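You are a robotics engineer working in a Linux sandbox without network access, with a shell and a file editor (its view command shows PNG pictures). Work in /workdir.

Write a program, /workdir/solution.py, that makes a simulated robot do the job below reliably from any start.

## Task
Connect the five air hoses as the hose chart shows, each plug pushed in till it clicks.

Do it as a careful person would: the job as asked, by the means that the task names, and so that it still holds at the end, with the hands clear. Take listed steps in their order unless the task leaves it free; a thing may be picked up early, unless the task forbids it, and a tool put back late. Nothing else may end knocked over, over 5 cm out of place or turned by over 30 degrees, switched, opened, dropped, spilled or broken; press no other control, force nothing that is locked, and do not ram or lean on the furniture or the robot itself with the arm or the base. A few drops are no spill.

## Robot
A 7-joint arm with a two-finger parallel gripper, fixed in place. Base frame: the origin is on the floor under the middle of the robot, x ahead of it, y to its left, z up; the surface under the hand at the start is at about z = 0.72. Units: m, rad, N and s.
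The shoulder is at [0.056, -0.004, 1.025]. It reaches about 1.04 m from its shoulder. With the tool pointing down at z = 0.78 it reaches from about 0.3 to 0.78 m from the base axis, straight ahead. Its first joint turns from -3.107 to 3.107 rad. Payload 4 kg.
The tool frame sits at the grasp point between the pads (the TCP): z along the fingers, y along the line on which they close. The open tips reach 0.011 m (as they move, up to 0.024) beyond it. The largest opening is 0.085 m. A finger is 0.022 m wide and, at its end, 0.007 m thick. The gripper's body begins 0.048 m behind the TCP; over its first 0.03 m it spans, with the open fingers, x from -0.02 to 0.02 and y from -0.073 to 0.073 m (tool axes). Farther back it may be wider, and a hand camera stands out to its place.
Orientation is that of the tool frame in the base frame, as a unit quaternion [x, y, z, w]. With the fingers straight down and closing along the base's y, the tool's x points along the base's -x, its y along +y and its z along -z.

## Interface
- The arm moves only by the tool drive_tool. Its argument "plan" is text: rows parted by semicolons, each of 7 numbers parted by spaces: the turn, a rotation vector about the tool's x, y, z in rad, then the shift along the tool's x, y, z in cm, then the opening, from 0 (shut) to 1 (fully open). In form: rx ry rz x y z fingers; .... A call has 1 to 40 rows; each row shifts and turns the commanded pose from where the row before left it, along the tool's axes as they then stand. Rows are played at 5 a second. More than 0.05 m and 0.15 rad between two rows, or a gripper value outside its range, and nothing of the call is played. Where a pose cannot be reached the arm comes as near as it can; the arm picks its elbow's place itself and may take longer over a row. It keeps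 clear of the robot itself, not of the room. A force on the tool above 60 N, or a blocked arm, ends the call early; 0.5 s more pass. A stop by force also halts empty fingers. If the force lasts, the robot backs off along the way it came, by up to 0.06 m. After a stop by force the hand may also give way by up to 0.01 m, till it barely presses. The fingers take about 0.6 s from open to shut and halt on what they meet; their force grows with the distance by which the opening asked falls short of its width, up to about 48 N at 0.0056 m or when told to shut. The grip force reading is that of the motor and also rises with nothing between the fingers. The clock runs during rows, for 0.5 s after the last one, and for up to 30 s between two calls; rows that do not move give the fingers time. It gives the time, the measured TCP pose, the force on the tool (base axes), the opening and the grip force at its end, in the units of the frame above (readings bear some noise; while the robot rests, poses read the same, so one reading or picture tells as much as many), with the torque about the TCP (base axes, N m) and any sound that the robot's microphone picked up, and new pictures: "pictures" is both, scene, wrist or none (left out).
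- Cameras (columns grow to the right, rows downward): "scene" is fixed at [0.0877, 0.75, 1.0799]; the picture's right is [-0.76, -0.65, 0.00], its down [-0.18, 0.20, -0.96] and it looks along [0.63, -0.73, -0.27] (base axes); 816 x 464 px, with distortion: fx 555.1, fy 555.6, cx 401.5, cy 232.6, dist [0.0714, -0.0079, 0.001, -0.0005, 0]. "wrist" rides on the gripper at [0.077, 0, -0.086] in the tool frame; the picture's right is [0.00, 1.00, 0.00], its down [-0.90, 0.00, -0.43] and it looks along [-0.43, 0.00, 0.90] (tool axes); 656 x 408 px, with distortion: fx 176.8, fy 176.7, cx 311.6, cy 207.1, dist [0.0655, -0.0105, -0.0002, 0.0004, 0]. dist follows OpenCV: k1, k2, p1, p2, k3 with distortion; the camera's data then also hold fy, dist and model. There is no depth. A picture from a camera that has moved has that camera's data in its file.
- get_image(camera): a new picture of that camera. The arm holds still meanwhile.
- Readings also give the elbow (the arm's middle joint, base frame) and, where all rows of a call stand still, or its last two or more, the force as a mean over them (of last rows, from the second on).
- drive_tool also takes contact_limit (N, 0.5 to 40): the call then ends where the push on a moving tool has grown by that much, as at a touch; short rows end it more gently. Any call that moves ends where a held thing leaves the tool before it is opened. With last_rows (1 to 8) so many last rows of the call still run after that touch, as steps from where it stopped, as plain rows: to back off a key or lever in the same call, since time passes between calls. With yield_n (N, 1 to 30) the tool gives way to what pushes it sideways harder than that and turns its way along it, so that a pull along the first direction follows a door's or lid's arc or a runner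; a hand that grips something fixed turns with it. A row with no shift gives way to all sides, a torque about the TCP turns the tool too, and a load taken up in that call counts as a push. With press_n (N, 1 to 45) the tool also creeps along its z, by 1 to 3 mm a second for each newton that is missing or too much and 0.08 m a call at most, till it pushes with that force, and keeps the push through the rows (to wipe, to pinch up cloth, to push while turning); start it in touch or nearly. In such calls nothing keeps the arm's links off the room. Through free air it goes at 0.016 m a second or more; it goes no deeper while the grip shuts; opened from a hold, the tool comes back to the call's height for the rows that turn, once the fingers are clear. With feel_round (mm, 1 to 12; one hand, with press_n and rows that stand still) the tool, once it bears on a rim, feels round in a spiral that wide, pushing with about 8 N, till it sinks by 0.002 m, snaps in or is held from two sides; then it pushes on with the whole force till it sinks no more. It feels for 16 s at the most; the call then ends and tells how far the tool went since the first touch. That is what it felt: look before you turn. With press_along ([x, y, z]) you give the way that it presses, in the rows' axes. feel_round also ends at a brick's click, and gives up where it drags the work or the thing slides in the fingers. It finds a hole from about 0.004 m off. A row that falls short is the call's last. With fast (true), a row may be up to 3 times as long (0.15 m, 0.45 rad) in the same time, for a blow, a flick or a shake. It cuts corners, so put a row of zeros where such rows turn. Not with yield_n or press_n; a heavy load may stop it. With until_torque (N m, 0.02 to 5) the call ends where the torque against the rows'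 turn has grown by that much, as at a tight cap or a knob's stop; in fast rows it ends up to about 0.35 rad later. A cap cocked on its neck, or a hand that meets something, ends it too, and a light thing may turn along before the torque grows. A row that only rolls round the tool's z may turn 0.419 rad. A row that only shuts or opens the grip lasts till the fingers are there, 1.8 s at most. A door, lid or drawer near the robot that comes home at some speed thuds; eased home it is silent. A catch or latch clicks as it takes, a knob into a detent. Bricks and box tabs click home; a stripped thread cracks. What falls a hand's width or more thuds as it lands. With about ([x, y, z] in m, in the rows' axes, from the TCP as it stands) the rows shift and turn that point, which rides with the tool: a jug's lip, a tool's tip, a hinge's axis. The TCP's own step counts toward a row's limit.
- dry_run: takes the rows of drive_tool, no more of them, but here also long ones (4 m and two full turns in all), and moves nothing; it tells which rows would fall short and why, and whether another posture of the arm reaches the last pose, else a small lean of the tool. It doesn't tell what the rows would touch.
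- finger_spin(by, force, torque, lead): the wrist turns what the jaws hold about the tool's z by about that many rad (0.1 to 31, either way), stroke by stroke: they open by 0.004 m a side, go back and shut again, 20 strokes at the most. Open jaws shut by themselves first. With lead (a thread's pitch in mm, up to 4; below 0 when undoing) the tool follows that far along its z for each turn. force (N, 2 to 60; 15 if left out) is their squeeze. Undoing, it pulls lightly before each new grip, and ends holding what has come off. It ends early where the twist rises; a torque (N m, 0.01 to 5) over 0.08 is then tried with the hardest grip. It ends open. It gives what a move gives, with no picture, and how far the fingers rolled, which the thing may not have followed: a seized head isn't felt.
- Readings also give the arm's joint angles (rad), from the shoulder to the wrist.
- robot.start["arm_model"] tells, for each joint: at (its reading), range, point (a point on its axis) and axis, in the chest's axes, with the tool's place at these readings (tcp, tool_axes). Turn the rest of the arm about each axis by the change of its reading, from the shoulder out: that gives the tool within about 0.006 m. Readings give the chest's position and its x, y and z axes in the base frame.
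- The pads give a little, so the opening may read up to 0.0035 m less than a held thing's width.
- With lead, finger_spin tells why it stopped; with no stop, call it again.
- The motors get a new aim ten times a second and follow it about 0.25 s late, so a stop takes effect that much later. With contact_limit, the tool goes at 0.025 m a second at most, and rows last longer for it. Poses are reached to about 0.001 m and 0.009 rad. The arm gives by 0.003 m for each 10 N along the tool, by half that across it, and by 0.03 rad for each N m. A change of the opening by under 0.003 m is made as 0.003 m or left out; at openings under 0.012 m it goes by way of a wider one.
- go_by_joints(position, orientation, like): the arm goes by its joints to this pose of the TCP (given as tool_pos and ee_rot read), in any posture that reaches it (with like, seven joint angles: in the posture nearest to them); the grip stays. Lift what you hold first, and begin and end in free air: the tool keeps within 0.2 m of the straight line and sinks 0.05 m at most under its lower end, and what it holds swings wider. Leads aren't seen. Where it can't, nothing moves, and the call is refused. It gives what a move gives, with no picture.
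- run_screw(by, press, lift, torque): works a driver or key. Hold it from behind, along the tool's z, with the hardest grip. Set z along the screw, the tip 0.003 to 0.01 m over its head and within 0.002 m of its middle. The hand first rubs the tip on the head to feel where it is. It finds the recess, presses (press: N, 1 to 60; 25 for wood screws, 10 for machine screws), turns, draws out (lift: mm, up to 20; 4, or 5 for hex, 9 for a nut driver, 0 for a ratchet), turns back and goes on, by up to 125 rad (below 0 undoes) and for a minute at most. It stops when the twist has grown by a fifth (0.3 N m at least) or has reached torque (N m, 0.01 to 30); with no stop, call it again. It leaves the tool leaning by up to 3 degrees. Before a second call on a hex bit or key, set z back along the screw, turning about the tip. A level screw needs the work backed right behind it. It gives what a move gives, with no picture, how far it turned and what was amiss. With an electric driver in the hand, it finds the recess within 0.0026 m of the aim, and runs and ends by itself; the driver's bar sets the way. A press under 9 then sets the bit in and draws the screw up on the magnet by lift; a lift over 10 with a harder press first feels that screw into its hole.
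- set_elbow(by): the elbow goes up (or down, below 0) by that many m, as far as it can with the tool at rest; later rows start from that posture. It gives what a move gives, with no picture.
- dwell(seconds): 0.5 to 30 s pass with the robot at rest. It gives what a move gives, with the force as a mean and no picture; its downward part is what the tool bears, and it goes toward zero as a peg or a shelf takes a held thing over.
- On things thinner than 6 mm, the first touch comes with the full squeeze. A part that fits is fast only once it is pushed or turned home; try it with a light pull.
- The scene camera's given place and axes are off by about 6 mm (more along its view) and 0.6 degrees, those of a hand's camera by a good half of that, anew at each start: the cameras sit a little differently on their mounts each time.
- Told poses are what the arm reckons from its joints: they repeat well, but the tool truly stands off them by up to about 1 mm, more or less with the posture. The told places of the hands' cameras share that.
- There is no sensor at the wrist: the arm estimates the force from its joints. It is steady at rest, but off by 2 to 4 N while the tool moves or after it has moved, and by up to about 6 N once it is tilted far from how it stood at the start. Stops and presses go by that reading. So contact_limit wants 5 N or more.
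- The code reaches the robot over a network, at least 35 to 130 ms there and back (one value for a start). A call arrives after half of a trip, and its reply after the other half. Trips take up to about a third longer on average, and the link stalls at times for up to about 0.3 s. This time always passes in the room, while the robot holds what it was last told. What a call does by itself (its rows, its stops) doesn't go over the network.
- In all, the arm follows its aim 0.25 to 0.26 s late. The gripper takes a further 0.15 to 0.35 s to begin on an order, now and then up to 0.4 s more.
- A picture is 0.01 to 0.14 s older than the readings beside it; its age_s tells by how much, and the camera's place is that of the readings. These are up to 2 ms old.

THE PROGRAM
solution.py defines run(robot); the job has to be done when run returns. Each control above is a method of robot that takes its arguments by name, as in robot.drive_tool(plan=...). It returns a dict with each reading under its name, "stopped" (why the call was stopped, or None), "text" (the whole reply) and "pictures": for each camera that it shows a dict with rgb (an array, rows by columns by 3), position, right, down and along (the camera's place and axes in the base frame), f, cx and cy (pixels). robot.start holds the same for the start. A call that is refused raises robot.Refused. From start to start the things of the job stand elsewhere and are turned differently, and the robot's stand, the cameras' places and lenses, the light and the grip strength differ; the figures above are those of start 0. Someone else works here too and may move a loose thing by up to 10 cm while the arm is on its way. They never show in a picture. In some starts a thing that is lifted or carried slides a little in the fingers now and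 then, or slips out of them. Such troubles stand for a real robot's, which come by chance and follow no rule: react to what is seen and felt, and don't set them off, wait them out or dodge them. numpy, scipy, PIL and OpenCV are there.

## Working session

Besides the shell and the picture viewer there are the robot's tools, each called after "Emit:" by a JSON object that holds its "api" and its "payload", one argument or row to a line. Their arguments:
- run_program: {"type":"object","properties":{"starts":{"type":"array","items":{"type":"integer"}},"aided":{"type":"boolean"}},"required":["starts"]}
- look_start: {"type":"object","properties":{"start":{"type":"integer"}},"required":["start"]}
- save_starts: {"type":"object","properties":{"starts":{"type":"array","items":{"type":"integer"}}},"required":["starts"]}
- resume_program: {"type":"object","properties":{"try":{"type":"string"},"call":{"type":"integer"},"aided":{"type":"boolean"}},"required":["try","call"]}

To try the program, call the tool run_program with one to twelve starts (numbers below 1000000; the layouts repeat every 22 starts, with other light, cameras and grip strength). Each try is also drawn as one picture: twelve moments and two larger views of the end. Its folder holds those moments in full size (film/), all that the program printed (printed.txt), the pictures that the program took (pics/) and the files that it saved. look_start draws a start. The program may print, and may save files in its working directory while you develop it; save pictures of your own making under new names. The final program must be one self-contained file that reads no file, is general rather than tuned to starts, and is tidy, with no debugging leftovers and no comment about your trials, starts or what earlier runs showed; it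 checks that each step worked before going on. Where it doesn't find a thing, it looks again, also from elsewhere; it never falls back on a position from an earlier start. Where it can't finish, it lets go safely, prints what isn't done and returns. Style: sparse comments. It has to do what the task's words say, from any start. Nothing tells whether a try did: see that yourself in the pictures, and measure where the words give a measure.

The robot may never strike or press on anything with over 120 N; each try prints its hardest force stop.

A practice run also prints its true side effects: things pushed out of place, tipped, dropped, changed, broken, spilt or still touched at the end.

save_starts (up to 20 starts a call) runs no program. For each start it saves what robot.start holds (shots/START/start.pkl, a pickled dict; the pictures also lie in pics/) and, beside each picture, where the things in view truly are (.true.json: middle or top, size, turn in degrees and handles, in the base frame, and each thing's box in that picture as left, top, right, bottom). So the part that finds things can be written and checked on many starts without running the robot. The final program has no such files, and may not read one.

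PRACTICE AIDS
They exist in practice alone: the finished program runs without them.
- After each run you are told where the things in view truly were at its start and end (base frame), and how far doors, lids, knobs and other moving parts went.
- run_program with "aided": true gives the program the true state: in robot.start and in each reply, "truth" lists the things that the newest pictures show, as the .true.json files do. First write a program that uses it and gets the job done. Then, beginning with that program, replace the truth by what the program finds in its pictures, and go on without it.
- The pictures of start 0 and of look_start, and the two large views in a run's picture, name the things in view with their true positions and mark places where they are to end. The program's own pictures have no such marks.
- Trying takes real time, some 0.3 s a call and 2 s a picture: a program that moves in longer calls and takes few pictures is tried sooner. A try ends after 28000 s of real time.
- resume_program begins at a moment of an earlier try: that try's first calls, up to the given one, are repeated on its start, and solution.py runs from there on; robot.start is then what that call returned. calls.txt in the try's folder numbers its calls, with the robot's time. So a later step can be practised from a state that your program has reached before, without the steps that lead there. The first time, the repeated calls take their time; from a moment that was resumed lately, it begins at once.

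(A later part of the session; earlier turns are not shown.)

```bash
cd /workdir; cat src/20_rig.py src/40_arm.py
```

```text
def spot_rig(camera):
    """Finds the row of brass sleeves between the red and the blue cylinder: (score, x, y, yaw)."""
    hue = hues(white_balanced(camera.picture["rgb"]))
    cell = 0.003
    xs, ys = np.arange(-0.4, 1.1, cell), np.arange(-1.0, 1.0, cell)
    tops = camera.project(grid(xs, ys, TABLE_Z + 0.06))
    sleeves = camera.project(grid(xs, ys, TABLE_Z + 0.044))
    red = cv2.blur(np.clip(sample(hue["red"], tops) / 0.4, 0, 1), (9, 9))
    blue = cv2.blur(np.clip(sample(hue["blue"], tops) / 0.35, 0, 1), (9, 9))
    brass = cv2.GaussianBlur(np.clip(sample(hue["yellow"], sleeves) / 0.4, 0, 1), (0, 0), 1.2)
    seeds = np.argwhere(red > 0.5)[:4000] * cell + [xs[0], ys[0]]
    vs = np.array(list(PORTS.values()))
    best = (0.0, 0.0, 0.0, 0.0)
    if not len(seeds):
        return best
    for yaw in rad(np.arange(-120, 120, 0.5)):
        u, v = unit(yaw)[:2], unit(yaw + PI / 2)[:2]
        origins = seeds - 0.05 * u - PORTS["SHUT"] * v

        def mean(image, depth, sides):
            points = origins[:, None] + depth * u + sides[:, None] * v
            return sample(image, ((points - [xs[0], ys[0]]) / cell)[..., ::-1]).mean(1)

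        score = 3 * (mean(brass, 0.009, vs) - mean(brass, 0.009, (vs[1:] + vs[:-1]) / 2))
        score += 0.5 * (mean(red, 0.05, vs[:2]) + mean(blue, 0.05, vs[-2:]))
        score[origins @ u < 0] = 0
        k = score.argmax()
        if score[k] > best[0]:
            best = (float(score[k]), *origins[k], yaw)
    return best


def find_bore(camera, guess, reach):
    """Finds a port's dark bore in the plane of the mouths (camera in the rig frame): (point, match)."""
    cell, half = 0.0002, 30
    n = half + int(reach / cell)
    steps = np.arange(-n, n + 1) * cell
    dv, dz = np.meshgrid(steps, steps)
    pixels = camera.project(guess + np.stack([0 * dv, dv, dz], -1)).astype(np.float32)
    grey = camera.picture["rgb"].astype(np.float32).mean(2)
    patch = cv2.remap(np.log(grey + 25), pixels[..., 0], pixels[..., 1], cv2.INTER_CUBIC)
    radius = np.hypot(*np.mgrid[-half:half + 1, -half:half + 1]) * cell
    disc = np.clip((radius - 0.0031) / 0.0012, 0, 1).astype(np.float32)
    match = cv2.matchTemplate(patch, disc, cv2.TM_CCOEFF_NORMED, mask=(radius < 0.006).astype(np.float32))
    match = np.nan_to_num(match, nan=0, posinf=0, neginf=0)
    _, quality, _, (a, b) = cv2.minMaxLoc(match)
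    window = patch[b:b + 2 * half + 1, a:a + 2 * half + 1]
    if window[(radius > 0.0045) & (radius < 0.006)].mean() - window[radius < 0.0025].mean() < 0.15:
        quality = 0.0
    return guess + [0, steps[a + half], steps[b + half]], quality


class Rig:
    def __init__(self, x, y, yaw):
        self.origin, self.yaw = np.array([x, y, 0.0]), yaw
        self.table = TABLE_Z
        self.sides = dict(PORTS)
        self.mount = np.zeros(6)

    @property
    def axes(self):
        return turn_z(self.yaw)

    def port(self, name):
        return np.array([0.0, self.sides[name], self.table + PORT_HEIGHT])

    def camera(self, picture):
        return Camera.told(picture).remounted(self.mount).within(self.origin, self.axes)

    def fit(self, replies):
        """Fits the rig's place and the hand camera's mount to the bores seen. Gives how many fit."""
        nominal = np.array(list(PORTS.values()))
        spread = np.r_[np.full(3, 0.003), np.full(3, 0.006), np.full(len(PORTS), 0.001)]
        state = np.r_[self.origin[:2], self.yaw, self.table, self.mount, np.zeros(len(PORTS))]
        pictures = [reply["pictures"]["wrist"] for reply in replies]

        def adopt(x):
            self.origin, self.yaw, self.table, self.mount = np.r_[x[:2], 0], x[2], x[3], x[4:10]
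            self.sides = dict(zip(PORTS, nominal + x[10:]))

        def misfit(x):
            adopt(x)
            cameras = [self.camera(picture) for picture in pictures]
            errors = [cameras[k].project(self.port(name)) - pixel for k, name, pixel in seen]
            return np.r_[np.ravel(errors), 0.3 * x[4:] / spread, 0.3 * (x[3] - TABLE_Z) / 0.003]

        for reach in (0.012, 0.005, 0.002):
            seen = []
            for k, reply in enumerate(replies):
                camera, free = self.camera(pictures[k]), finger_free(reply, self.mount)
                for name in PORTS:
                    line = self.port(name) - camera.position
                    distance = np.linalg.norm(line)
                    around = self.port(name) + 0.006 * np.array([[0, 1, 0], [0, -1, 0], [0, 0, 1], [0, 0, -1]])
                    if distance < 0.26 and line[0] > 0.4 * distance and sample(free, camera.project(around)).min() > 0.9:
                        point, quality = find_bore(camera, self.port(name), reach)
                        if quality > 0.75:
                            seen.append((k, name, camera.project(point)))
            if len(seen) < 10:
                return 0
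            result = least_squares(misfit, state, loss="cauchy", f_scale=0.5, x_scale=0.001)
            state = result.x
            adopt(state)
        errors = np.linalg.norm(result.fun[:2 * len(seen)].reshape(-1, 2), axis=1)
        return int((errors < 0.8).sum())


class Arm:
    """Keeps the commanded pose and turns poses of the rig frame into rows."""

    def __init__(self, robot):
        self.robot, self.reply = robot, robot.start
        self.rig = Rig(0.0, 0.0, 0.0)
        self.opening = min(self.reply["gripper_width"], FULL_OPEN)
        self.position, self.axes = self.measured()
        bearing = np.arctan2(self.position[1], self.position[0])
        # The yaw is counted on through whole turns, in step with the last joint.
        near = bearing - PI + self.reply["joint angles"][6]
        self.yaw = near + wrap(np.arctan2(-self.axes[1, 0], -self.axes[0, 0]) - near)

    def measured(self):
        return np.array(self.reply["tool_pos"]), Rotation.from_quat(self.reply["ee_rot"]).as_matrix()

    def local(self, position, axes):
        yaw, pitch, roll = Rotation.from_matrix(axes * [-1, 1, -1]).as_euler("ZYX")
        yaw = self.yaw + wrap(yaw - self.yaw) - self.rig.yaw
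        return np.r_[(position - self.rig.origin) @ self.rig.axes, yaw, -pitch, roll]

    @property
    def pose(self):
        return self.local(self.position, self.axes)

    @property
    def actual(self):
        return self.local(*self.measured())

    @property
    def force(self):
        return np.array(self.reply.get("mean force", self.reply["contact_force"])) @ self.rig.axes

    def leaned(self, pose, may_pitch=True):
        """The pose with the least lean that keeps the wrist neither too near the shoulder nor too far."""
        offset = pose[:3] - (SHOULDER - self.rig.origin) @ self.rig.axes
        outward = np.arctan2(offset[1], offset[0]) - pose[3]
        way = np.array([-np.cos(outward) * may_pitch, -np.sin(outward)])
        way /= np.linalg.norm(way) + 1e-9
        for lean in sorted(rad(np.arange(-35, 36)), key=abs):
            leaned = np.r_[pose[:4], lean * way]
            if NEAREST <= np.linalg.norm(offset - HAND_LENGTH * tool_axes(leaned)[:, 2]) <= FARTHEST:
                return leaned
        return np.r_[pose[:4], 0, 0]

    def steps(self, poses, step, turn):
        here, out = self.pose, []
        for pose in poses:
            pose = self.leaned(np.array(pose)) if len(pose) == 4 else np.array(pose)
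            change = pose - here
            n = int(np.ceil(max(np.linalg.norm(change[:3]) / step, np.abs(change[3:]).sum() / turn, 1e-9)))
            out += [here + change * (k + 1) / n for k in range(n)]
            here = pose
        return [(self.rig.origin + self.rig.axes @ p[:3], self.rig.axes @ tool_axes(p), self.rig.yaw + p[3])
                for p in out]

    def plan(self, steps):
        position, axes, rows = self.position, self.axes, []
        for next_position, next_axes, _ in steps:
            turn = Rotation.from_matrix(axes.T @ next_axes).as_rotvec()
            shift = 100 * (next_position - position) @ axes
            rows.append(" ".join(f"{x:.6f}" for x in (*turn, *shift, self.opening / FULL_OPEN)))
            position, axes = next_position, next_axes
        return "; ".join(rows)

    def can_reach(self, *poses):
        return "would fall short" not in self.robot.dry_run(plan=self.plan(self.steps(poses, 0.12, 0.5)))

    def go(self, *poses, step=0.04, turn=0.14, opening=None, rest=1, look=False, limit=None):
        """Moves through the poses. Gives False if the move was stopped on its way."""
        if opening is not None:
            self.opening = opening
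        steps = self.steps(poses or [self.pose], step, turn)
        steps += steps[-1:] * rest
        self.heard = ""
        while steps:
            batch, steps = steps[:40], steps[40:]
            options = {"contact_limit": limit} if limit else {}
            if look and not steps:
                options["pictures"] = "wrist"
            self.reply = self.robot.drive_tool(plan=self.plan(batch), **options)
            self.heard += str(self.reply.get("heard", ""))
            if "on the row's line" in str(self.reply["stopped"]):
                self.resume_on(batch)
                return False
            if self.reply["stopped"] or "out of reach" in self.reply["text"]:
                self.yaw = min(batch, key=lambda b: np.linalg.norm(b[1] - self.measured()[1]))[2]
                self.position, self.axes = self.measured()
                return False
            self.position, self.axes, self.yaw = batch[-1]
        return True

    def resume_on(self, batch):
        """After a stop the commanded pose lies on the rows' line, as far along as the tool got."""
        position, axes = self.measured()
        line = [(self.position, self.axes, self.yaw)] + batch
        options = []
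        for (p0, a0, yaw), (p1, a1, _) in zip(line, line[1:]):
            turn = Rotation.from_matrix(a0.T @ a1).as_rotvec()
            options += [(p0 + t * (p1 - p0), a0 @ Rotation.from_rotvec(t * turn).as_matrix(), yaw)
                        for t in np.linspace(0, 1, 21)]
        self.position, self.axes, self.yaw = min(
            options, key=lambda o: np.linalg.norm(o[0] - position) + 0.02 * np.linalg.norm(o[1] - axes))

    def grip(self, opening, look=False):
        self.go(opening=opening, rest=4, look=look)
        return self.reply["gripper_width"]
```

```bash
cd /workdir; cat exp1.py dbg.py show.py
```

```text
def survey(arm):
    score, x, y, yaw = spot_rig(Camera.told(arm.reply["pictures"]["wrist"]))
    arm.rig = Rig(x, y, yaw)
    side = 0.0 if arm.pose[3] > -PI else -2 * PI
    arm.go((-0.06, 0.03, 1.0, arm.pose[3]), (-0.06, 0.03, 0.95, -PI / 2), (-0.04, 0.03, 0.92, 0), look=True)
    score, x, y, yaw = spot_rig(Camera.told(arm.reply["pictures"]["wrist"]))
    note(score, x, y, yaw)
    arm.rig = Rig(x, y, yaw)
    replies = []
    for pose in [(-0.035, 0.17, 0.83, 0), (-0.055, 0.23, 0.785, 0), (-0.055, 0.054, 0.785, 0), (-0.035, -0.03, 0.83, 0), (-0.06, -0.13, 0.785, rad(-20)),
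                 (-0.09, -0.1, 0.785, -PI / 2), (-0.09, 0.15, 0.785, -PI / 2), (-0.11, 0.0, 0.785, -PI), (-0.09, -0.1, 0.785, -1.5 * PI), (-0.09, 0.15, 0.785, -1.5 * PI)]:
        arm.go(pose, look=True)
        replies.append(arm.reply)
    n = arm.rig.fit(replies)
    note(n, arm.rig.__dict__)
    arm.rig.table=0.7205


def truth(arm, colour):
    arm.reply = arm.robot.drive_tool(plan=arm.plan(arm.steps([arm.pose], 1, 1)), pictures="both")
    T = arm.reply["truth"]
    loc = lambda c: (np.array(c) - arm.rig.origin) @ arm.rig.axes
    ends = [loc(c) for t in T if t["name"] == colour + " air hose" for c in t["corners"]]
    out = []
    for t in T:
        if t["name"] == colour + " hose plug":
            c = loc(t["centre"]); h = rad(t["yaw"] - 90) - arm.rig.yaw
            e = min(ends, key=lambda e: np.linalg.norm(e - c)) if ends else c
            if (c - e) @ unit(h) < 0: h += PI
            out.append((c, wrap(h), t["tilt"]))
    note('    truth', colour, [(c.round(3).tolist(), round(np.degrees(h)), t) for c, h, t in out])
    return out


def insert(arm, port, side):
    v = arm.rig.sides[port]; z = arm.rig.table + 0.040 + arm.hold
    arm.go((-0.05, v, z + 0.03, side), (-0.04, v, z, side), step=0.02, look=True)
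    arm.go((-0.03, v, z, side), step=0.005)
    arm.go((-0.019, v, z, side), step=0.002, limit=10)
    for k in range(8):
        arm.go(arm.pose + [0.003, 0, 0, 0, 0, 0], step=0.0015)
        if 'snap' in arm.heard or arm.force[0] < -50: break
    arm.go(np.r_[arm.actual[0] - 0.001, arm.pose[1:]], look=True)
    arm.grip(0.023)
    arm.go(arm.pose + [-0.005, 0, 0.08, 0, 0, 0], look=True)


def hose(arm, colour, first, second):
    T = arm.rig.table
    s = np.sign(PORTS[second] - PORTS[first]); side = 0.0 if s < 0 else -2 * PI
    left = PORTS[CHART[colour][1]] > 0
    arm.go(np.r_[arm.pose[:2], 0.95, arm.pose[3]], (-0.05, 0.36 if left else -0.3, 0.95, -PI), opening=0.03)
    c, h, _ = min(truth(arm, colour), key=lambda t: t[0][0])
    h = -PI + wrap(h + PI); g = c - 0.005 * unit(h)
    arm.go((*g[:2], T + 0.07, h), look=True)
    arm.go((*g[:2], T + 0.0252, h), step=0.02); arm.grip(0, look=True)
    arm.hold = arm.actual[2] - T - 0.0075
    arm.go((*g[:2], 1.05, h), step=0.03, look=True)
    v = arm.rig.sides[first]
    arm.go((-0.06, v, 1.05, side), step=0.03, turn=0.1)
    insert(arm, first, side)
    truth(arm, colour)
    head = lambda a: -PI - s * rad(a)
    arm.go((-0.17, v, T + 0.12, -PI), opening=0.06, look=True)
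    assert arm.go((-0.175, v, T + tip_reach(0.012) + 0.003, -PI), step=0.02, look=True); arm.grip(0, look=True)
    arm.go((-0.16, v, T + 0.11, -PI), step=0.02); truth(arm, colour)
    arm.go((-0.13, v + s * 0.06, T + 0.11, head(90)), step=0.02); truth(arm, colour)
    arm.go((-0.13, v + s * 0.08, T + 0.0255, head(90)), step=0.015); truth(arm, colour)
    arm.grip(0.016); truth(arm, colour)
    arm.go((-0.13, v + s * 0.12, T + 0.0255, head(80)), step=0.008, limit=6); truth(arm, colour)
    arm.go((-0.125, v + s * 0.14, T + 0.0245, head(45)), step=0.008, opening=0.04, limit=6)
    for k in range(3):
        c, h, _ = min(truth(arm, colour), key=lambda t: t[0][0])
        g = c - 0.005 * unit(h); yaw = -PI + wrap(h + PI) + s * rad(25)
        d = (g - arm.pose[:3]) @ unit(h)
        if abs(d) < 0.002: break
        arm.go(np.r_[arm.pose[:2] + min(d, 0.04) * unit(h)[:2], T + 0.0245, yaw], step=0.006, limit=6)
    arm.go(np.r_[g[:2], T + 0.0252, yaw - s * rad(15)], step=0.004, opening=0.028)
    assert 0.013 < arm.grip(0) < 0.016; truth(arm, colour)
    arm.hold = arm.actual[2] - T - 0.0075
    v2 = arm.rig.sides[second]
    arm.go(np.r_[arm.pose[:2], T + 0.09, arm.pose[3]], (-0.07, v2 + s * 0.03, T + 0.1, head(150)), step=0.02, turn=0.1)
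    insert(arm, second, side)
    truth(arm, colour)


def run(robot):
    arm = Arm(robot)
    survey(arm)
    hose(arm, "yellow", "OPEN", "1")
    hose(arm, "black", "AIR", "P")
    hose(arm, "red", "SHUT", "2")
    arm.go((-0.06, 0.1, 0.9, -PI / 2), opening=0.085, look=True)


import pickle, time
LOG = []
KNOWN = {'time', 'tool_pos', 'ee_rot', 'contact_force', 'ft_torque', 'gripper_width', 'grasp_force', 'joint angles', 'elbow', 'chest position', 'chest axes', 'pictures', 'text', 'stopped', 'truth', "joints allow a turn about the tool's z of", 'mean force'}
STATE = {}
TRACE = open('trace.txt', 'w')
def note(*a):
    print(*a, file=TRACE, flush=True)
class Spy:
    def __init__(s, robot):
        s.r = robot; s.start = robot.start; s.Refused = robot.Refused; s.n = 0
    def __getattr__(s, name):
        def call(**kw):
            r = getattr(s.r, name)(**kw); s.n += 1
            if name == 'dry_run':
                if 'would fall short' in r: note(s.n, 'dry', r['text'])
                return r
            arm = STATE.get('arm'); e = dict(r); e['n'] = s.n
            import inspect
            e['where'] = '/'.join(f.function for f in inspect.stack()[1:5][::-1] if f.function not in ('go', 'call', 'run', 'grip'))
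            if arm: e['rig'] = dict(arm.rig.__dict__)
            if r['pictures']:
                e['pictures'] = {k: dict(p, rgb=None, png=cv2.imencode('.png', p['rgb'])[1]) for k, p in r['pictures'].items()}
            LOG.append(e)
            if arm and 'tool_pos' in r:
                p = (np.array(r['tool_pos']) - arm.rig.origin) @ arm.rig.axes
                a = Rotation.from_quat(r['ee_rot']).as_matrix(); y, pt, ro = np.degrees(Rotation.from_matrix(arm.rig.axes.T @ a * [-1, 1, -1]).as_euler('ZYX'))
                F = np.array(r['contact_force']) @ arm.rig.axes
                note(s.n, '%.0fs' % r['time'], e['where'], '[%.4f %.4f %.4f] %.0f %.0f %.0f' % (*p, y, -pt, ro), 'w%.1f' % (r['gripper_width'] * 1000), 'F[%.0f %.0f %.0f]' % tuple(F), 'q7 %.1f' % r['joint angles'][6], 'PIC' if r['pictures'] else '', *['%s: %s' % (k, str(v)[:60]) for k, v in r.items() if k not in KNOWN])
            return r
        return call
_init = Arm.__init__
def _spy_init(self, robot):
    _init(self, robot); STATE['arm'] = self
Arm.__init__ = _spy_init
_run = run
def run(robot):
    try:
        _run(Spy(robot))
    finally:
        pickle.dump(LOG, open('log.pkl', 'wb'))
import sys,glob
import numpy as np, cv2, pickle
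def save(n,im): cv2.imwrite(n,np.ascontiguousarray(im[...,::-1]))
def mont(a,n):
    h=max(i.shape[0] for i in a);w=max(i.shape[1] for i in a)
    a=[np.pad(i,((0,h-i.shape[0]),(0,w-i.shape[1]),(0,0))) for i in a]
    while len(a)%n: a.append(a[0]*0)
    return np.vstack([np.hstack(a[k:k+n]) for k in range(0,len(a),n)])
def load(run):
    L=pickle.load(open(glob.glob(f'/workdir/runs/{int(run):03d}_*')[0]+'/log.pkl','rb'))
    for i,l in enumerate(L):
        for p in l['pictures'].values():
            if p['rgb'] is None: p['rgb']=cv2.imdecode(p['png'],1)
    return {l.get('n',i):l for i,l in enumerate(L)}
if __name__=='__main__':
    L=load(sys.argv[1])
    n=int(sys.argv[2]);out=[]
    for s in sys.argv[3:]:
        im=L[int(s[1:])]['pictures']['scene' if s[0]=='s' else 'wrist']['rgb'].copy()
        if s[0]=='z': im=cv2.resize(im[170:320,232:392],None,fx=2.5,fy=2.5,interpolation=cv2.INTER_CUBIC)
        elif s[0]=='h': im=cv2.resize(im[:340],None,fx=0.7,fy=0.7,interpolation=cv2.INTER_AREA)
        else: im=cv2.resize(im,(656,int(656*im.shape[0]/im.shape[1])),interpolation=cv2.INTER_AREA)
        im=(255*(im/255)**0.75).astype(np.uint8)
        cv2.putText(im,s,(5,20),0,0.7,(255,255,0),2);out.append(im)
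    save('v/a.png',mont(out,n))
```

```bash
cd /workdir; cat runs/008_start14/trace.txt | cut -c1-200 | head -120; ls runs/008_start14 runs/008_start14/film
```

```text
1 6s survey [-0.0402 0.0298 0.9202] 0 -0 -0 w85.2 F[0 -1 0] q7 2.8 PIC
3.0247955322265625 0.349651803615609 0.40563751826573613 0.7853981633974483
2 8s survey [-0.0358 0.1700 0.8300] -0 0 0 w85.2 F[1 -1 0] q7 2.5 PIC
3 9s survey [-0.0551 0.2296 0.7847] -0 0 0 w85.2 F[1 0 0] q7 2.4 PIC
4 11s survey [-0.0553 0.0535 0.7858] -0 0 0 w85.2 F[1 -0 -1] q7 2.7 PIC
5 13s survey [-0.0350 -0.0303 0.8309] -0 0 0 w85.2 F[0 -1 0] q7 2.8 PIC
6 14s survey [-0.0607 -0.1301 0.7849] -20 -0 0 w85.2 F[0 -0 -0] q7 2.7 PIC
7 17s survey [-0.0900 -0.1007 0.7853] -90 -0 0 w85.2 F[0 -0 -0] q7 1.8 PIC
8 19s survey [-0.0899 0.1503 0.7846] -90 0 -0 w85.2 F[-0 -1 0] q7 1.3 PIC
9 22s survey [-0.1103 -0.0001 0.7854] 180 0 0 w85.2 F[-0 -1 0] q7 0.4 PIC
10 26s survey [-0.0901 -0.1010 0.7851] 90 0 -0 w85.2 F[0 -0 0] q7 -0.6 PIC
11 28s survey [-0.0902 0.1504 0.7848] 90 -0 -0 w85.2 F[0 -3 -1] q7 -1.3 PIC
31 {'origin': array([0.34761495, 0.40616754, 0.        ]), 'yaw': np.float64(0.7839380490150067), 'table': np.float64(0.7209936651908272), 'sides': {'OPEN': np.float64(0.2579147436327343), 'SHUT': np.
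       -0.00052149])}
12 35s hose [-0.0493 0.3597 0.9496] 180 0 0 w29.6 F[1 -1 1] q7 -0.7 
13 36s hose/truth [-0.0494 0.3596 0.9498] 180 0 0 w29.6 F[1 -1 0] q7 -0.7 PIC
    truth yellow [([-0.074, 0.304, 0.727], -174, 90), ([0.222, 0.337, 0.727], 6, 90)]
14 38s hose [-0.0690 0.3043 0.7905] -174 0 0 w29.6 F[1 -1 -0] q7 -0.6 PIC
15 39s hose [-0.0690 0.3040 0.7456] -174 0 0 w29.6 F[1 -0 1] q7 -0.6 
16 41s hose [-0.0691 0.3039 0.7456] -174 0 0 w14.8 F[1 -0 1] q7 -0.6 PIC
17 44s hose [-0.0690 0.3042 1.0504] -174 0 0 w14.8 F[1 -1 0] q7 -0.6 PIC
18 51s hose [-0.0595 0.2578 1.0499] -0 -0 -0 w15.2 F[1 -1 -0] q7 2.3 
19 55s hose/insert [-0.0400 0.2576 0.7788] 0 -0 -0 w14.8 F[-0 -1 1] q7 2.2 PIC
20 56s hose/insert [-0.0296 0.2575 0.7788] 0 -0 -0 w14.8 F[0 -2 0] q7 2.2 
21 58s hose/insert [-0.0242 0.2586 0.7783] 0 -0 -0 w14.8 F[-8 -2 2] q7 2.2 
22 60s hose/insert [-0.0214 0.2585 0.7784] 0 -1 -0 w14.8 F[-9 -2 2] q7 2.2 
23 61s hose/insert [-0.0211 0.2585 0.7785] 0 -1 -0 w14.8 F[-14 -3 4] q7 2.2 
24 62s hose/insert [-0.0204 0.2584 0.7785] 0 -1 -0 w14.8 F[-18 -4 4] q7 2.2 
25 64s hose/insert [-0.0197 0.2585 0.7786] 0 -1 -0 w14.8 F[-21 -5 5] q7 2.3 
26 65s hose/insert [-0.0197 0.2586 0.7787] 0 -2 -1 w14.8 F[-25 -7 7] q7 2.3 
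27 66s hose/insert [-0.0175 0.2585 0.7788] 0 -2 -1 w14.8 F[-27 -6 7] q7 2.3 
28 68s hose/insert [-0.0146 0.2585 0.7787] 0 -2 -1 w14.8 F[-28 -7 8] q7 2.3  heard: snap
29 68s hose/insert [-0.0150 0.2585 0.7783] 0 0 0 w14.8 F[2 1 -1] q7 2.2 PIC
30 71s hose/insert [-0.0158 0.2577 0.7791] 0 0 0 w23.2 F[1 -0 -0] q7 2.2 
31 72s hose/insert [-0.0207 0.2580 0.8592] 0 0 0 w23.2 F[-0 0 0] q7 2.3 PIC
32 73s hose/truth [-0.0208 0.2579 0.8588] 0 0 0 w23.2 F[-0 0 0] q7 2.3 PIC
    truth yellow [([-0.012, 0.258, 0.76], 0, 90), ([-0.265, 0.266, 0.642], 170, 33)]
33 79s hose [-0.1700 0.2578 0.8405] 180 0 -0 w60.0 F[2 -0 1] q7 -0.7 PIC
34 81s hose [-0.1753 0.2577 0.7470] 180 0 -0 w60.0 F[1 -0 0] q7 -0.6 PIC
35 83s hose [-0.1752 0.2579 0.7471] 180 0 -0 w4.4 F[0 -0 -0] q7 -0.6 PIC
36 85s hose [-0.1595 0.2575 0.8302] 180 0 -0 w4.4 F[2 -1 -2] q7 -0.6 
37 86s hose/truth [-0.1597 0.2578 0.8304] 180 0 -0 w4.4 F[2 -1 -2] q7 -0.6 PIC
    truth yellow [([-0.012, 0.258, 0.76], 0, 89), ([-0.248, 0.26, 0.723], 169, 32)]
38 89s hose [-0.1295 0.1979 0.8299] -90 -0 -0 w4.4 F[2 0 -2] q7 0.7 
39 90s hose/truth [-0.1296 0.1979 0.8300] -90 -0 -0 w4.4 F[2 0 -2] q7 0.7 PIC
    truth yellow [([-0.012, 0.258, 0.761], 0, 88), ([-0.13, 0.094, 0.738], -110, 49)]
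40 92s hose [-0.1309 0.1780 0.7461] -90 -0 -0 w4.4 F[1 0 2] q7 0.8 
41 93s hose/truth [-0.1307 0.1780 0.7463] -90 -0 -0 w4.4 F[1 0 2] q7 0.8 PIC
    truth yellow [([-0.012, 0.258, 0.76], 0, 89), ([-0.137, 0.049, 0.729], -84, 94)]
42 95s hose [-0.1308 0.1780 0.7463] -90 -0 -0 w16.4 F[1 -0 1] q7 0.8 
43 96s hose/truth [-0.1307 0.1780 0.7463] -90 -0 -0 w16.4 F[1 -0 1] q7 0.8 PIC
    truth yellow [([-0.012, 0.258, 0.76], 0, 89), ([-0.138, 0.057, 0.728], -85, 90)]
44 98s hose [-0.1305 0.1379 0.7457] -100 -0 -0 w16.4 F[-0 0 0] q7 0.7 
45 99s hose/truth [-0.1305 0.1379 0.7456] -100 -0 -0 w16.4 F[-0 0 0] q7 0.7 PIC
    truth yellow [([-0.012, 0.258, 0.76], 1, 89), ([-0.138, 0.054, 0.728], -87, 90)]
46 101s hose [-0.1255 0.1174 0.7447] -135 -0 0 w40.4 F[0 0 0] q7 0.3 
47 102s hose/truth [-0.1257 0.1179 0.7449] -135 -0 0 w40.4 F[0 0 0] q7 0.3 PIC
    truth yellow [([-0.012, 0.258, 0.76], 1, 89), ([-0.142, 0.05, 0.728], -94, 90)]
48 104s hose [-0.1285 0.0782 0.7448] -119 -0 0 w40.4 F[1 0 0] q7 0.5 
49 105s hose/truth [-0.1285 0.0782 0.7447] -119 -0 0 w40.4 F[1 0 0] q7 0.5 PIC
    truth yellow [([-0.011, 0.258, 0.76], 1, 90), ([-0.141, 0.047, 0.728], -94, 89)]
50 107s hose [-0.1305 0.0516 0.7448] -119 -0 0 w40.4 F[0 -0 0] q7 0.6 
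51 108s hose/truth [-0.1305 0.0517 0.7448] -119 -0 0 w40.4 F[-0 -0 0] q7 0.6 PIC
    truth yellow [([-0.011, 0.258, 0.76], 1, 90), ([-0.136, 0.052, 0.728], -87, 88)]
52 110s hose [-0.1302 0.0581 0.7452] -112 -0 0 w40.4 F[1 -1 0] q7 0.7 
53 111s hose [-0.1374 0.0575 0.7459] -97 -0 0 w28.4 F[0 -2 -0] q7 0.8 
54 113s hose [-0.1375 0.0575 0.7460] -97 -0 0 w14.8 F[0 -2 -0] q7 0.8 
55 114s hose/truth [-0.1375 0.0575 0.7460] -97 -0 0 w14.8 F[1 -2 -0] q7 0.8 PIC
    truth yellow [([-0.011, 0.258, 0.76], 1, 90), ([-0.137, 0.062, 0.728], -97, 90)]
56 118s hose [-0.0708 0.0424 0.8200] -30 0 0 w14.8 F[0 1 -2] q7 1.9 
57 120s hose/insert [-0.0410 0.0722 0.7783] -0 -0 -0 w14.8 F[0 -1 -1] q7 2.2 PIC
58 121s hose/insert [-0.0306 0.0724 0.7783] -0 -0 -0 w14.8 F[-0 -0 -1] q7 2.3 
59 123s hose/insert [-0.0203 0.0720 0.7776] -0 -0 -0 w14.8 F[0 0 -1] q7 2.3 
60 124s hose/insert [-0.0174 0.0723 0.7783] -0 -0 -0 w14.8 F[-1 1 -1] q7 2.3 
61 126s hose/insert [-0.0167 0.0726 0.7782] -0 -0 -0 w14.8 F[-4 1 -0] q7 2.3 
62 127s hose/insert [-0.0154 0.0726 0.7785] 0 -0 -0 w14.8 F[-7 1 2] q7 2.3 
63 128s hose/insert [-0.0124 0.0727 0.7785] 0 -1 -0 w14.8 F[-9 1 2] q7 2.3 
64 129s hose/insert [-0.0117 0.0727 0.7786] 0 -1 -0 w14.8 F[-13 0 4] q7 2.3 
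65 130s hose/insert [-0.0112 0.0725 0.7787] 0 -1 -0 w14.4 F[-17 -0 5] q7 2.3 
66 132s hose/insert [-0.0108 0.0724 0.7787] 0 -1 -0 w14.4 F[-21 0 6] q7 2.3 
67 133s hose/insert [-0.0108 0.0725 0.7787] 0 -2 -0 w14.4 F[-27 -0 8] q7 2.3 
68 134s hose/insert [-0.0113 0.0724 0.7783] -0 0 -0 w14.4 F[3 2 -3] q7 2.3 PIC
69 136s hose/insert [-0.0113 0.0724 0.7783] -0 0 -0 w23.2 F[-1 0 -1] q7 2.3 
70 138s hose/insert [-0.0178 0.0719 0.8587] -0 0 -0 w23.2 F[1 -1 0] q7 2.3 PIC
71 139s hose/truth [-0.0181 0.0721 0.8581] -0 0 -0 w23.2 F[1 -1 -0] q7 2.3 PIC
    truth yellow [([-0.011, 0.258, 0.76], 1, 90), ([-0.016, 0.073, 0.76], -1, 91)]
72 145s hose [-0.0502 0.3599 0.9489] 180 0 -0 w30.0 F[2 -1 0] q7 -0.8 
73 146s hose/truth [-0.0502 0.3599 0.9493] 180 0 -0 w30.0 F[2 -1 -0] q7 -0.8 PIC
    truth black [([-0.099, 0.439, 0.727], 178, 90), ([0.177, 0.43, 0.727], -2, 90)]
74 148s hose [-0.0950 0.4391 0.7893] 178 -0 -0 w30.0 F[2 -0 -0] q7 -1.0 PIC
75 149s hose [-0.0943 0.4395 0.7451] 178 -0 -0 w30.0 F[-0 -0 -0] q7 -1.0 
76 151s hose [-0.0943 0.4395 0.7454] 178 -0 -0 w14.8 F[0 -0 -0] q7 -1.0 PIC
77 154s hose [-0.0945 0.4394 1.0493] 178 -3 -4 w14.8 F[1 -0 -0] q7 -1.0 PIC
78 162s hose [-0.0614 0.1264 1.0501] -0 -0 -0 w14.8 F[1 0 0] q7 2.4 
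79 166s hose/insert [-0.0409 0.1265 0.7781] -0 -0 -0 w14.8 F[-0 -1 -0] q7 2.2 PIC
80 167s hose/insert [-0.0313 0.1263 0.7787] -0 -0 -0 w14.8 F[-0 -1 -0] q7 2.3 
81 169s hose/insert [-0.0244 0.1265 0.7764] -0 -1 -0 w14.8 F[-6 -0 -1] q7 2.3 
82 170s hose/insert [-0.0223 0.1265 0.7763] 0 -1 -0 w14.8 F[-8 -0 -0] q7 2.3 
83 172s hose/insert [-0.0219 0.1265 0.7764] 0 -1 -0 w14.8 F[-13 -1 1] q7 2.3 
84 173s hose/insert [-0.0213 0.1265 0.7767] 0 -1 -0 w14.8 F[-16 -1 2] q7 2.3 
85 174s hose/insert [-0.0203 0.1264 0.7767] 0 -2 -1 w14.8 F[-19 -3 3] q7 2.3 
86 175s hose/insert [-0.0194 0.1264 0.7771] 0 -2 -1 w14.8 F[-23 -4 5] q7 2.3 
87 176s hose/insert [-0.0171 0.1264 0.7768] 0 -2 -0 w14.8 F[-23 -4 5] q7 2.3 
88 178s hose/insert [-0.0153 0.1266 0.7770] 0 -2 -1 w14.8 F[-26 -4 6] q7 2.3  heard: snap
89 179s hose/insert [-0.0158 0.1264 0.7769] -0 -1 -0 w14.8 F[4 1 -5] q7 2.3 PIC
90 181s hose/insert [-0.0157 0.1264 0.7770] 0 -1 -0 w23.2 F[0 -0 -0] q7 2.3 
91 183s hose/insert [-0.0224 0.1262 0.8589] 0 0 -0 w23.2 F[-0 -1 -0] q7 2.3 PIC
92 184s hose/truth [-0.0225 0.1261 0.8584] 0 -0 -0 w23.2 F[0 -1 -0] q7 2.3 PIC
    truth black [([-0.011, 0.126, 0.76], 0, 91), ([-0.258, 0.137, 0.663], 173, 40)]
93 189s hose [-0.1706 0.1272 0.8402] 180 -0 0 w60.0 F[0 -0 -0] q7 -0.4 PIC
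94 191s hose [-0.1760 0.1266 0.7473] 180 -0 0 w60.0 F[1 -1 -0] q7 -0.4 PIC
95 193s hose [-0.1760 0.1266 0.7474] 180 -0 0 w4.4 F[1 -1 -0] q7 -0.4 PIC
96 195s hose [-0.1605 0.1268 0.8305] 180 -0 0 w4.4 F[3 1 -3] q7 -0.4 
97 196s hose/truth [-0.1609 0.1267 0.8302] 180 -0 0 w4.4 F[2 1 -2] q7 -0.4 PIC
    truth black [([-0.011, 0.126, 0.76], 0, 89), ([-0.228, 0.158, 0.738], 144, 35)]
98 199s hose [-0.1309 0.0666 0.8300] -90 0 -0 w4.4 F[1 0 -1] q7 1.0 
99 200s hose/truth [-0.1310 0.0666 0.8300] -90 0 0 w4.4 F[1 0 -1] q7 1.0 PIC
    truth black [([-0.011, 0.126, 0.76], 0, 89), ([-0.164, -0.003, 0.74], -135, 39)]
100 202s hose [-0.1314 0.0468 0.7467] -90 -0 0 w4.4 F[2 1 3] q7 1.0 
101 203s hose/truth [-0.1313 0.0469 0.7462] -90 0 0 w4.4 F[1 0 3] q7 1.0 PIC
runs/008_start14:
calls.txt
film
film.png
log.pkl
pics
printed.txt
solution.py
trace.txt

runs/008_start14/film:
00_0s.png
01_35s.png
02_79s.png
03_99s.png
04_127s.png
05_193s.png
06_212s.png
07_286s.png
08_311s.png
09_320s.png
10_336s.png
11_365s.png
```

View /workdir/start0/pics/000_scene.png

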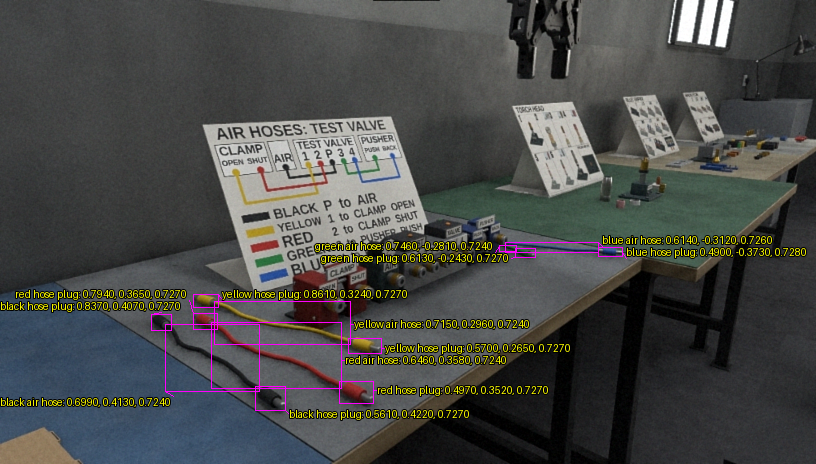

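```bash
cd /workdir; python3 show.py 8 3 w13 w14 w16 w19 w33 w34 w41 w47 w51 w55 w57 w71; sed -n 120,200p runs/008_start14/trace.txt | cut -c1-170
```

```text
101 203s hose/truth [-0.1313 0.0469 0.7462] -90 0 0 w4.4 F[1 0 3] q7 1.0 PIC
    truth black [([-0.011, 0.126, 0.76], 0, 89), ([-0.184, -0.045, 0.728], -121, 91)]
102 205s hose [-0.1316 0.0467 0.7462] -90 0 0 w16.4 F[0 -1 1] q7 1.0 
103 206s hose/truth [-0.1316 0.0467 0.7462] -90 0 0 w16.4 F[0 -1 1] q7 1.0 PIC
    truth black [([-0.011, 0.126, 0.76], 0, 89), ([-0.185, -0.046, 0.728], -118, 87)]
104 209s hose [-0.1317 0.0066 0.7459] -100 0 -0 w16.4 F[2 -0 -1] q7 0.9 
105 209s hose/truth [-0.1317 0.0066 0.7459] -100 0 -0 w16.4 F[2 -0 -1] q7 0.9 PIC
    truth black [([-0.011, 0.126, 0.76], 0, 89), ([-0.176, -0.058, 0.73], -119, 77)]
106 211s hose [-0.1266 -0.0135 0.7450] -135 -0 0 w40.4 F[1 0 1] q7 0.6 
107 212s hose/truth [-0.1265 -0.0135 0.7451] -135 -0 0 w40.4 F[1 0 0] q7 0.6 PIC
    truth black [([-0.011, 0.126, 0.76], 1, 89), ([-0.172, -0.056, 0.73], -119, 75)]
108 215s hose [-0.1459 -0.0487 0.7450] -144 -0 -0 w40.4 F[1 1 0] q7 0.6 
109 215s hose/truth [-0.1459 -0.0486 0.7449] -144 -0 -0 w40.4 F[1 1 0] q7 0.6 PIC
    truth black [([-0.011, 0.126, 0.76], 1, 89), ([-0.158, -0.064, 0.73], -109, 75)]
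110 217s hose [-0.1508 -0.0616 0.7447] -134 -0 0 w40.4 F[2 -0 -0] q7 0.7 
111 218s hose/truth [-0.1507 -0.0616 0.7447] -134 -0 0 w40.4 F[1 -0 -0] q7 0.7 PIC
    truth black [([-0.011, 0.126, 0.76], 1, 89), ([-0.157, -0.06, 0.73], -104, 77)]
112 219s hose [-0.1490 -0.0563 0.7445] -129 -0 0 w40.4 F[1 -1 0] q7 0.7 
113 221s hose [-0.1570 -0.0545 0.7454] -114 0 0 w28.4 F[1 -1 0] q7 0.9 
114 223s hose [-0.1571 -0.0546 0.7454] -114 0 -0 w14.4 F[1 -1 -0] q7 0.9 
115 223s hose/truth [-0.1571 -0.0546 0.7454] -114 0 -0 w14.4 F[1 -1 -0] q7 0.9 PIC
    truth black [([-0.011, 0.126, 0.76], 1, 89), ([-0.157, -0.053, 0.73], -118, 76)]
116 228s hose [-0.0715 -0.0296 0.8204] -31 0 -0 w14.8 F[0 -1 0] q7 2.0 
117 230s hose/insert [-0.0411 -0.0000 0.7783] -0 0 -0 w14.8 F[1 0 -1] q7 2.4 PIC
118 232s hose/insert [-0.0317 0.0005 0.7781] -0 0 -0 w14.4 F[0 -1 -1] q7 2.4 
119 234s hose/insert [-0.0216 0.0004 0.7782] -0 -0 0 w14.4 F[-0 1 1] q7 2.4 
120 235s hose/insert [-0.0213 0.0004 0.7785] -0 -0 0 w14.4 F[-6 1 3] q7 2.4 
121 236s hose/insert [-0.0211 0.0005 0.7786] -0 -1 -0 w14.4 F[-11 1 4] q7 2.4 
122 237s hose/insert [-0.0210 0.0005 0.7788] -0 -1 -0 w14.4 F[-15 1 6] q7 2.4 
123 239s hose/insert [-0.0208 0.0005 0.7789] -0 -2 -0 w14.4 F[-21 -1 8] q7 2.4 
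124 240s hose/insert [-0.0207 0.0005 0.7791] 0 -2 -0 w14.4 F[-26 -0 10] q7 2.4 
125 241s hose/insert [-0.0206 0.0005 0.7792] 0 -2 -0 w14.4 F[-32 -0 14] q7 2.4 
126 242s hose/insert [-0.0203 0.0005 0.7793] 0 -3 -0 w14.4 F[-35 -1 15] q7 2.4 
127 244s hose/insert [-0.0201 0.0006 0.7792] 0 -3 -0 w14.4 F[-37 1 15] q7 2.4 
128 245s hose/insert [-0.0233 -0.0004 0.7784] -0 0 -0 w14.4 F[1 -0 -0] q7 2.4 PIC
129 247s hose/insert [-0.0234 -0.0002 0.7784] -0 0 -0 w23.2 F[2 -0 0] q7 2.4 
130 248s hose/insert [-0.0284 -0.0000 0.8581] -0 0 -0 w23.2 F[1 -0 -1] q7 2.5 PIC
131 249s hose/truth [-0.0284 0.0001 0.8577] -0 0 -0 w23.2 F[1 -0 -1] q7 2.5 PIC
    truth black [([-0.011, 0.126, 0.76], 1, 89), ([-0.242, 0.127, 0.658], 176, 30)]
132 255s hose [-0.0494 0.3600 0.9500] 180 0 0 w30.0 F[2 -1 0] q7 -0.8 
133 256s hose/truth [-0.0494 0.3598 0.9503] 180 0 0 w30.0 F[2 -1 0] q7 -0.8 PIC
    truth red [([-0.106, 0.376, 0.727], -179, 90), ([0.191, 0.381, 0.727], 1, 90)]
134 258s hose [-0.1002 0.3771 0.7904] -179 -0 0 w30.0 F[0 -1 -0] q7 -0.9 PIC
135 259s hose [-0.1003 0.3766 0.7459] -179 -0 0 w30.0 F[1 -1 0] q7 -0.9 
136 261s hose [-0.1003 0.3767 0.7462] -179 -0 0 w14.8 F[1 -0 0] q7 -0.9 PIC
137 264s hose [-0.1002 0.3765 1.0512] -179 0 0 w14.8 F[2 -0 0] q7 -0.9 PIC
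138 272s hose [-0.0609 0.1984 1.0509] -1 -0 -0 w14.8 F[1 0 0] q7 2.3 
139 276s hose/insert [-0.0406 0.1981 0.7786] -1 -0 -0 w14.4 F[1 0 0] q7 2.1 PIC
140 277s hose/insert [-0.0306 0.1979 0.7790] -1 -0 -0 w14.4 F[0 -0 1] q7 2.2 
141 278s hose/insert [-0.0288 0.1987 0.7788] -1 -0 -0 w14.4 F[1 0 -1] q7 2.2  stopped in row 6: the force on the tool changed by as much as was asked; the c
142 280s hose/insert [-0.0288 0.1985 0.7789] -1 -0 -0 w14.4 F[-4 -0 0] q7 2.2 
143 281s hose/insert [-0.0287 0.1987 0.7786] -0 -1 -0 w14.4 F[-8 -0 1] q7 2.2 
144 282s hose/insert [-0.0249 0.1984 0.7764] -0 -1 -0 w14.4 F[-6 -1 -1] q7 2.2 
145 284s hose/insert [-0.0228 0.1984 0.7766] -0 -1 -0 w14.4 F[-9 -0 -2] q7 2.2 
146 285s hose/insert [-0.0222 0.1984 0.7767] -0 -1 -0 w14.4 F[-13 -1 -0] q7 2.2 
147 286s hose/insert [-0.0222 0.1984 0.7769] 0 -1 -0 w14.4 F[-18 -2 1] q7 2.2 
148 288s hose/insert [-0.0217 0.1985 0.7770] -0 -2 -0 w14.4 F[-21 -3 3] q7 2.2 
149 289s hose/insert [-0.0209 0.1986 0.7770] 0 -2 -0 w14.4 F[-26 -4 4] q7 2.2 
150 290s hose/insert [-0.0212 0.1986 0.7768] -0 -1 -0 w14.4 F[2 0 -5] q7 2.2 PIC
151 292s hose/insert [-0.0211 0.1985 0.7769] -0 -1 -0 w23.2 F[0 -1 -1] q7 2.2 
152 294s hose/insert [-0.0263 0.1983 0.8594] -0 -0 -0 w23.2 F[2 -1 -1] q7 2.2 PIC
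153 294s hose/truth [-0.0262 0.1981 0.8595] -0 -0 -0 w23.2 F[2 -1 -1] q7 2.2 PIC
    truth red [([-0.016, 0.198, 0.759], 0, 92), ([-0.268, 0.211, 0.637], -179, 31)]
154 300s hose [-0.1700 0.1992 0.8410] 179 -0 -0 w60.0 F[0 -0 1] q7 -0.6 PIC
155 302s hose [-0.1750 0.1995 0.7474] 179 -0 0 w60.0 F[1 -0 0] q7 -0.6 PIC
156 304s hose [-0.1750 0.1995 0.7477] 179 -0 0 w4.8 F[1 -0 0] q7 -0.6 PIC
157 306s hose [-0.1591 0.1991 0.8303] 179 -0 0 w4.8 F[3 0 -2] q7 -0.6 
158 307s hose/truth [-0.1594 0.1990 0.8300] 179 -0 0 w4.8 F[3 -0 -2] q7 -0.6 PIC
    truth red [([-0.016, 0.198, 0.761], 0, 88), ([-0.248, 0.216, 0.716], 171, 29)]
159 310s hose [-0.1296 0.1389 0.8303] -91 0 -0 w4.8 F[3 1 -2] q7 0.8 
160 311s hose/truth [-0.1293 0.1391 0.8309] -91 -0 0 w4.8 F[3 1 -2] q7 0.8 PIC
    truth red [([-0.016, 0.198, 0.761], 0, 88), ([-0.143, 0.029, 0.737], -102, 50)]
161 313s hose [-0.1284 0.1201 0.7499] -90 -0 0 w4.8 F[2 1 8] q7 0.8 
162 314s hose/truth [-0.1284 0.1201 0.7499] -90 -0 0 w4.8 F[2 1 8] q7 0.8 PIC
    truth red [([-0.016, 0.198, 0.76], 1, 89), ([-0.158, -0.011, 0.728], -101, 92)]
163 317s hose [-0.1287 0.1203 0.7513] -90 -0 0 w15.6 F[-2 0 2] q7 0.8 
164 318s hose/truth [-0.1287 0.1203 0.7513] -90 -0 0 w15.6 F[-2 0 2] q7 0.8 PIC
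    truth red [([-0.016, 0.198, 0.76], 1, 90), ([-0.158, -0.008, 0.728], -98, 90)]
165 319s hose [-0.1288 0.1159 0.7509] -92 -0 0 w15.6 F[1 -0 2] q7 0.8  stopped in row 2: the force on the tool changed by as much as was asked; the c
166 320s hose/truth [-0.1289 0.1160 0.7508] -92 -0 0 w15.6 F[1 -0 3] q7 0.8 PIC
    truth red [([-0.016, 0.198, 0.76], 1, 90), ([-0.157, -0.005, 0.728], -99, 90)]
```

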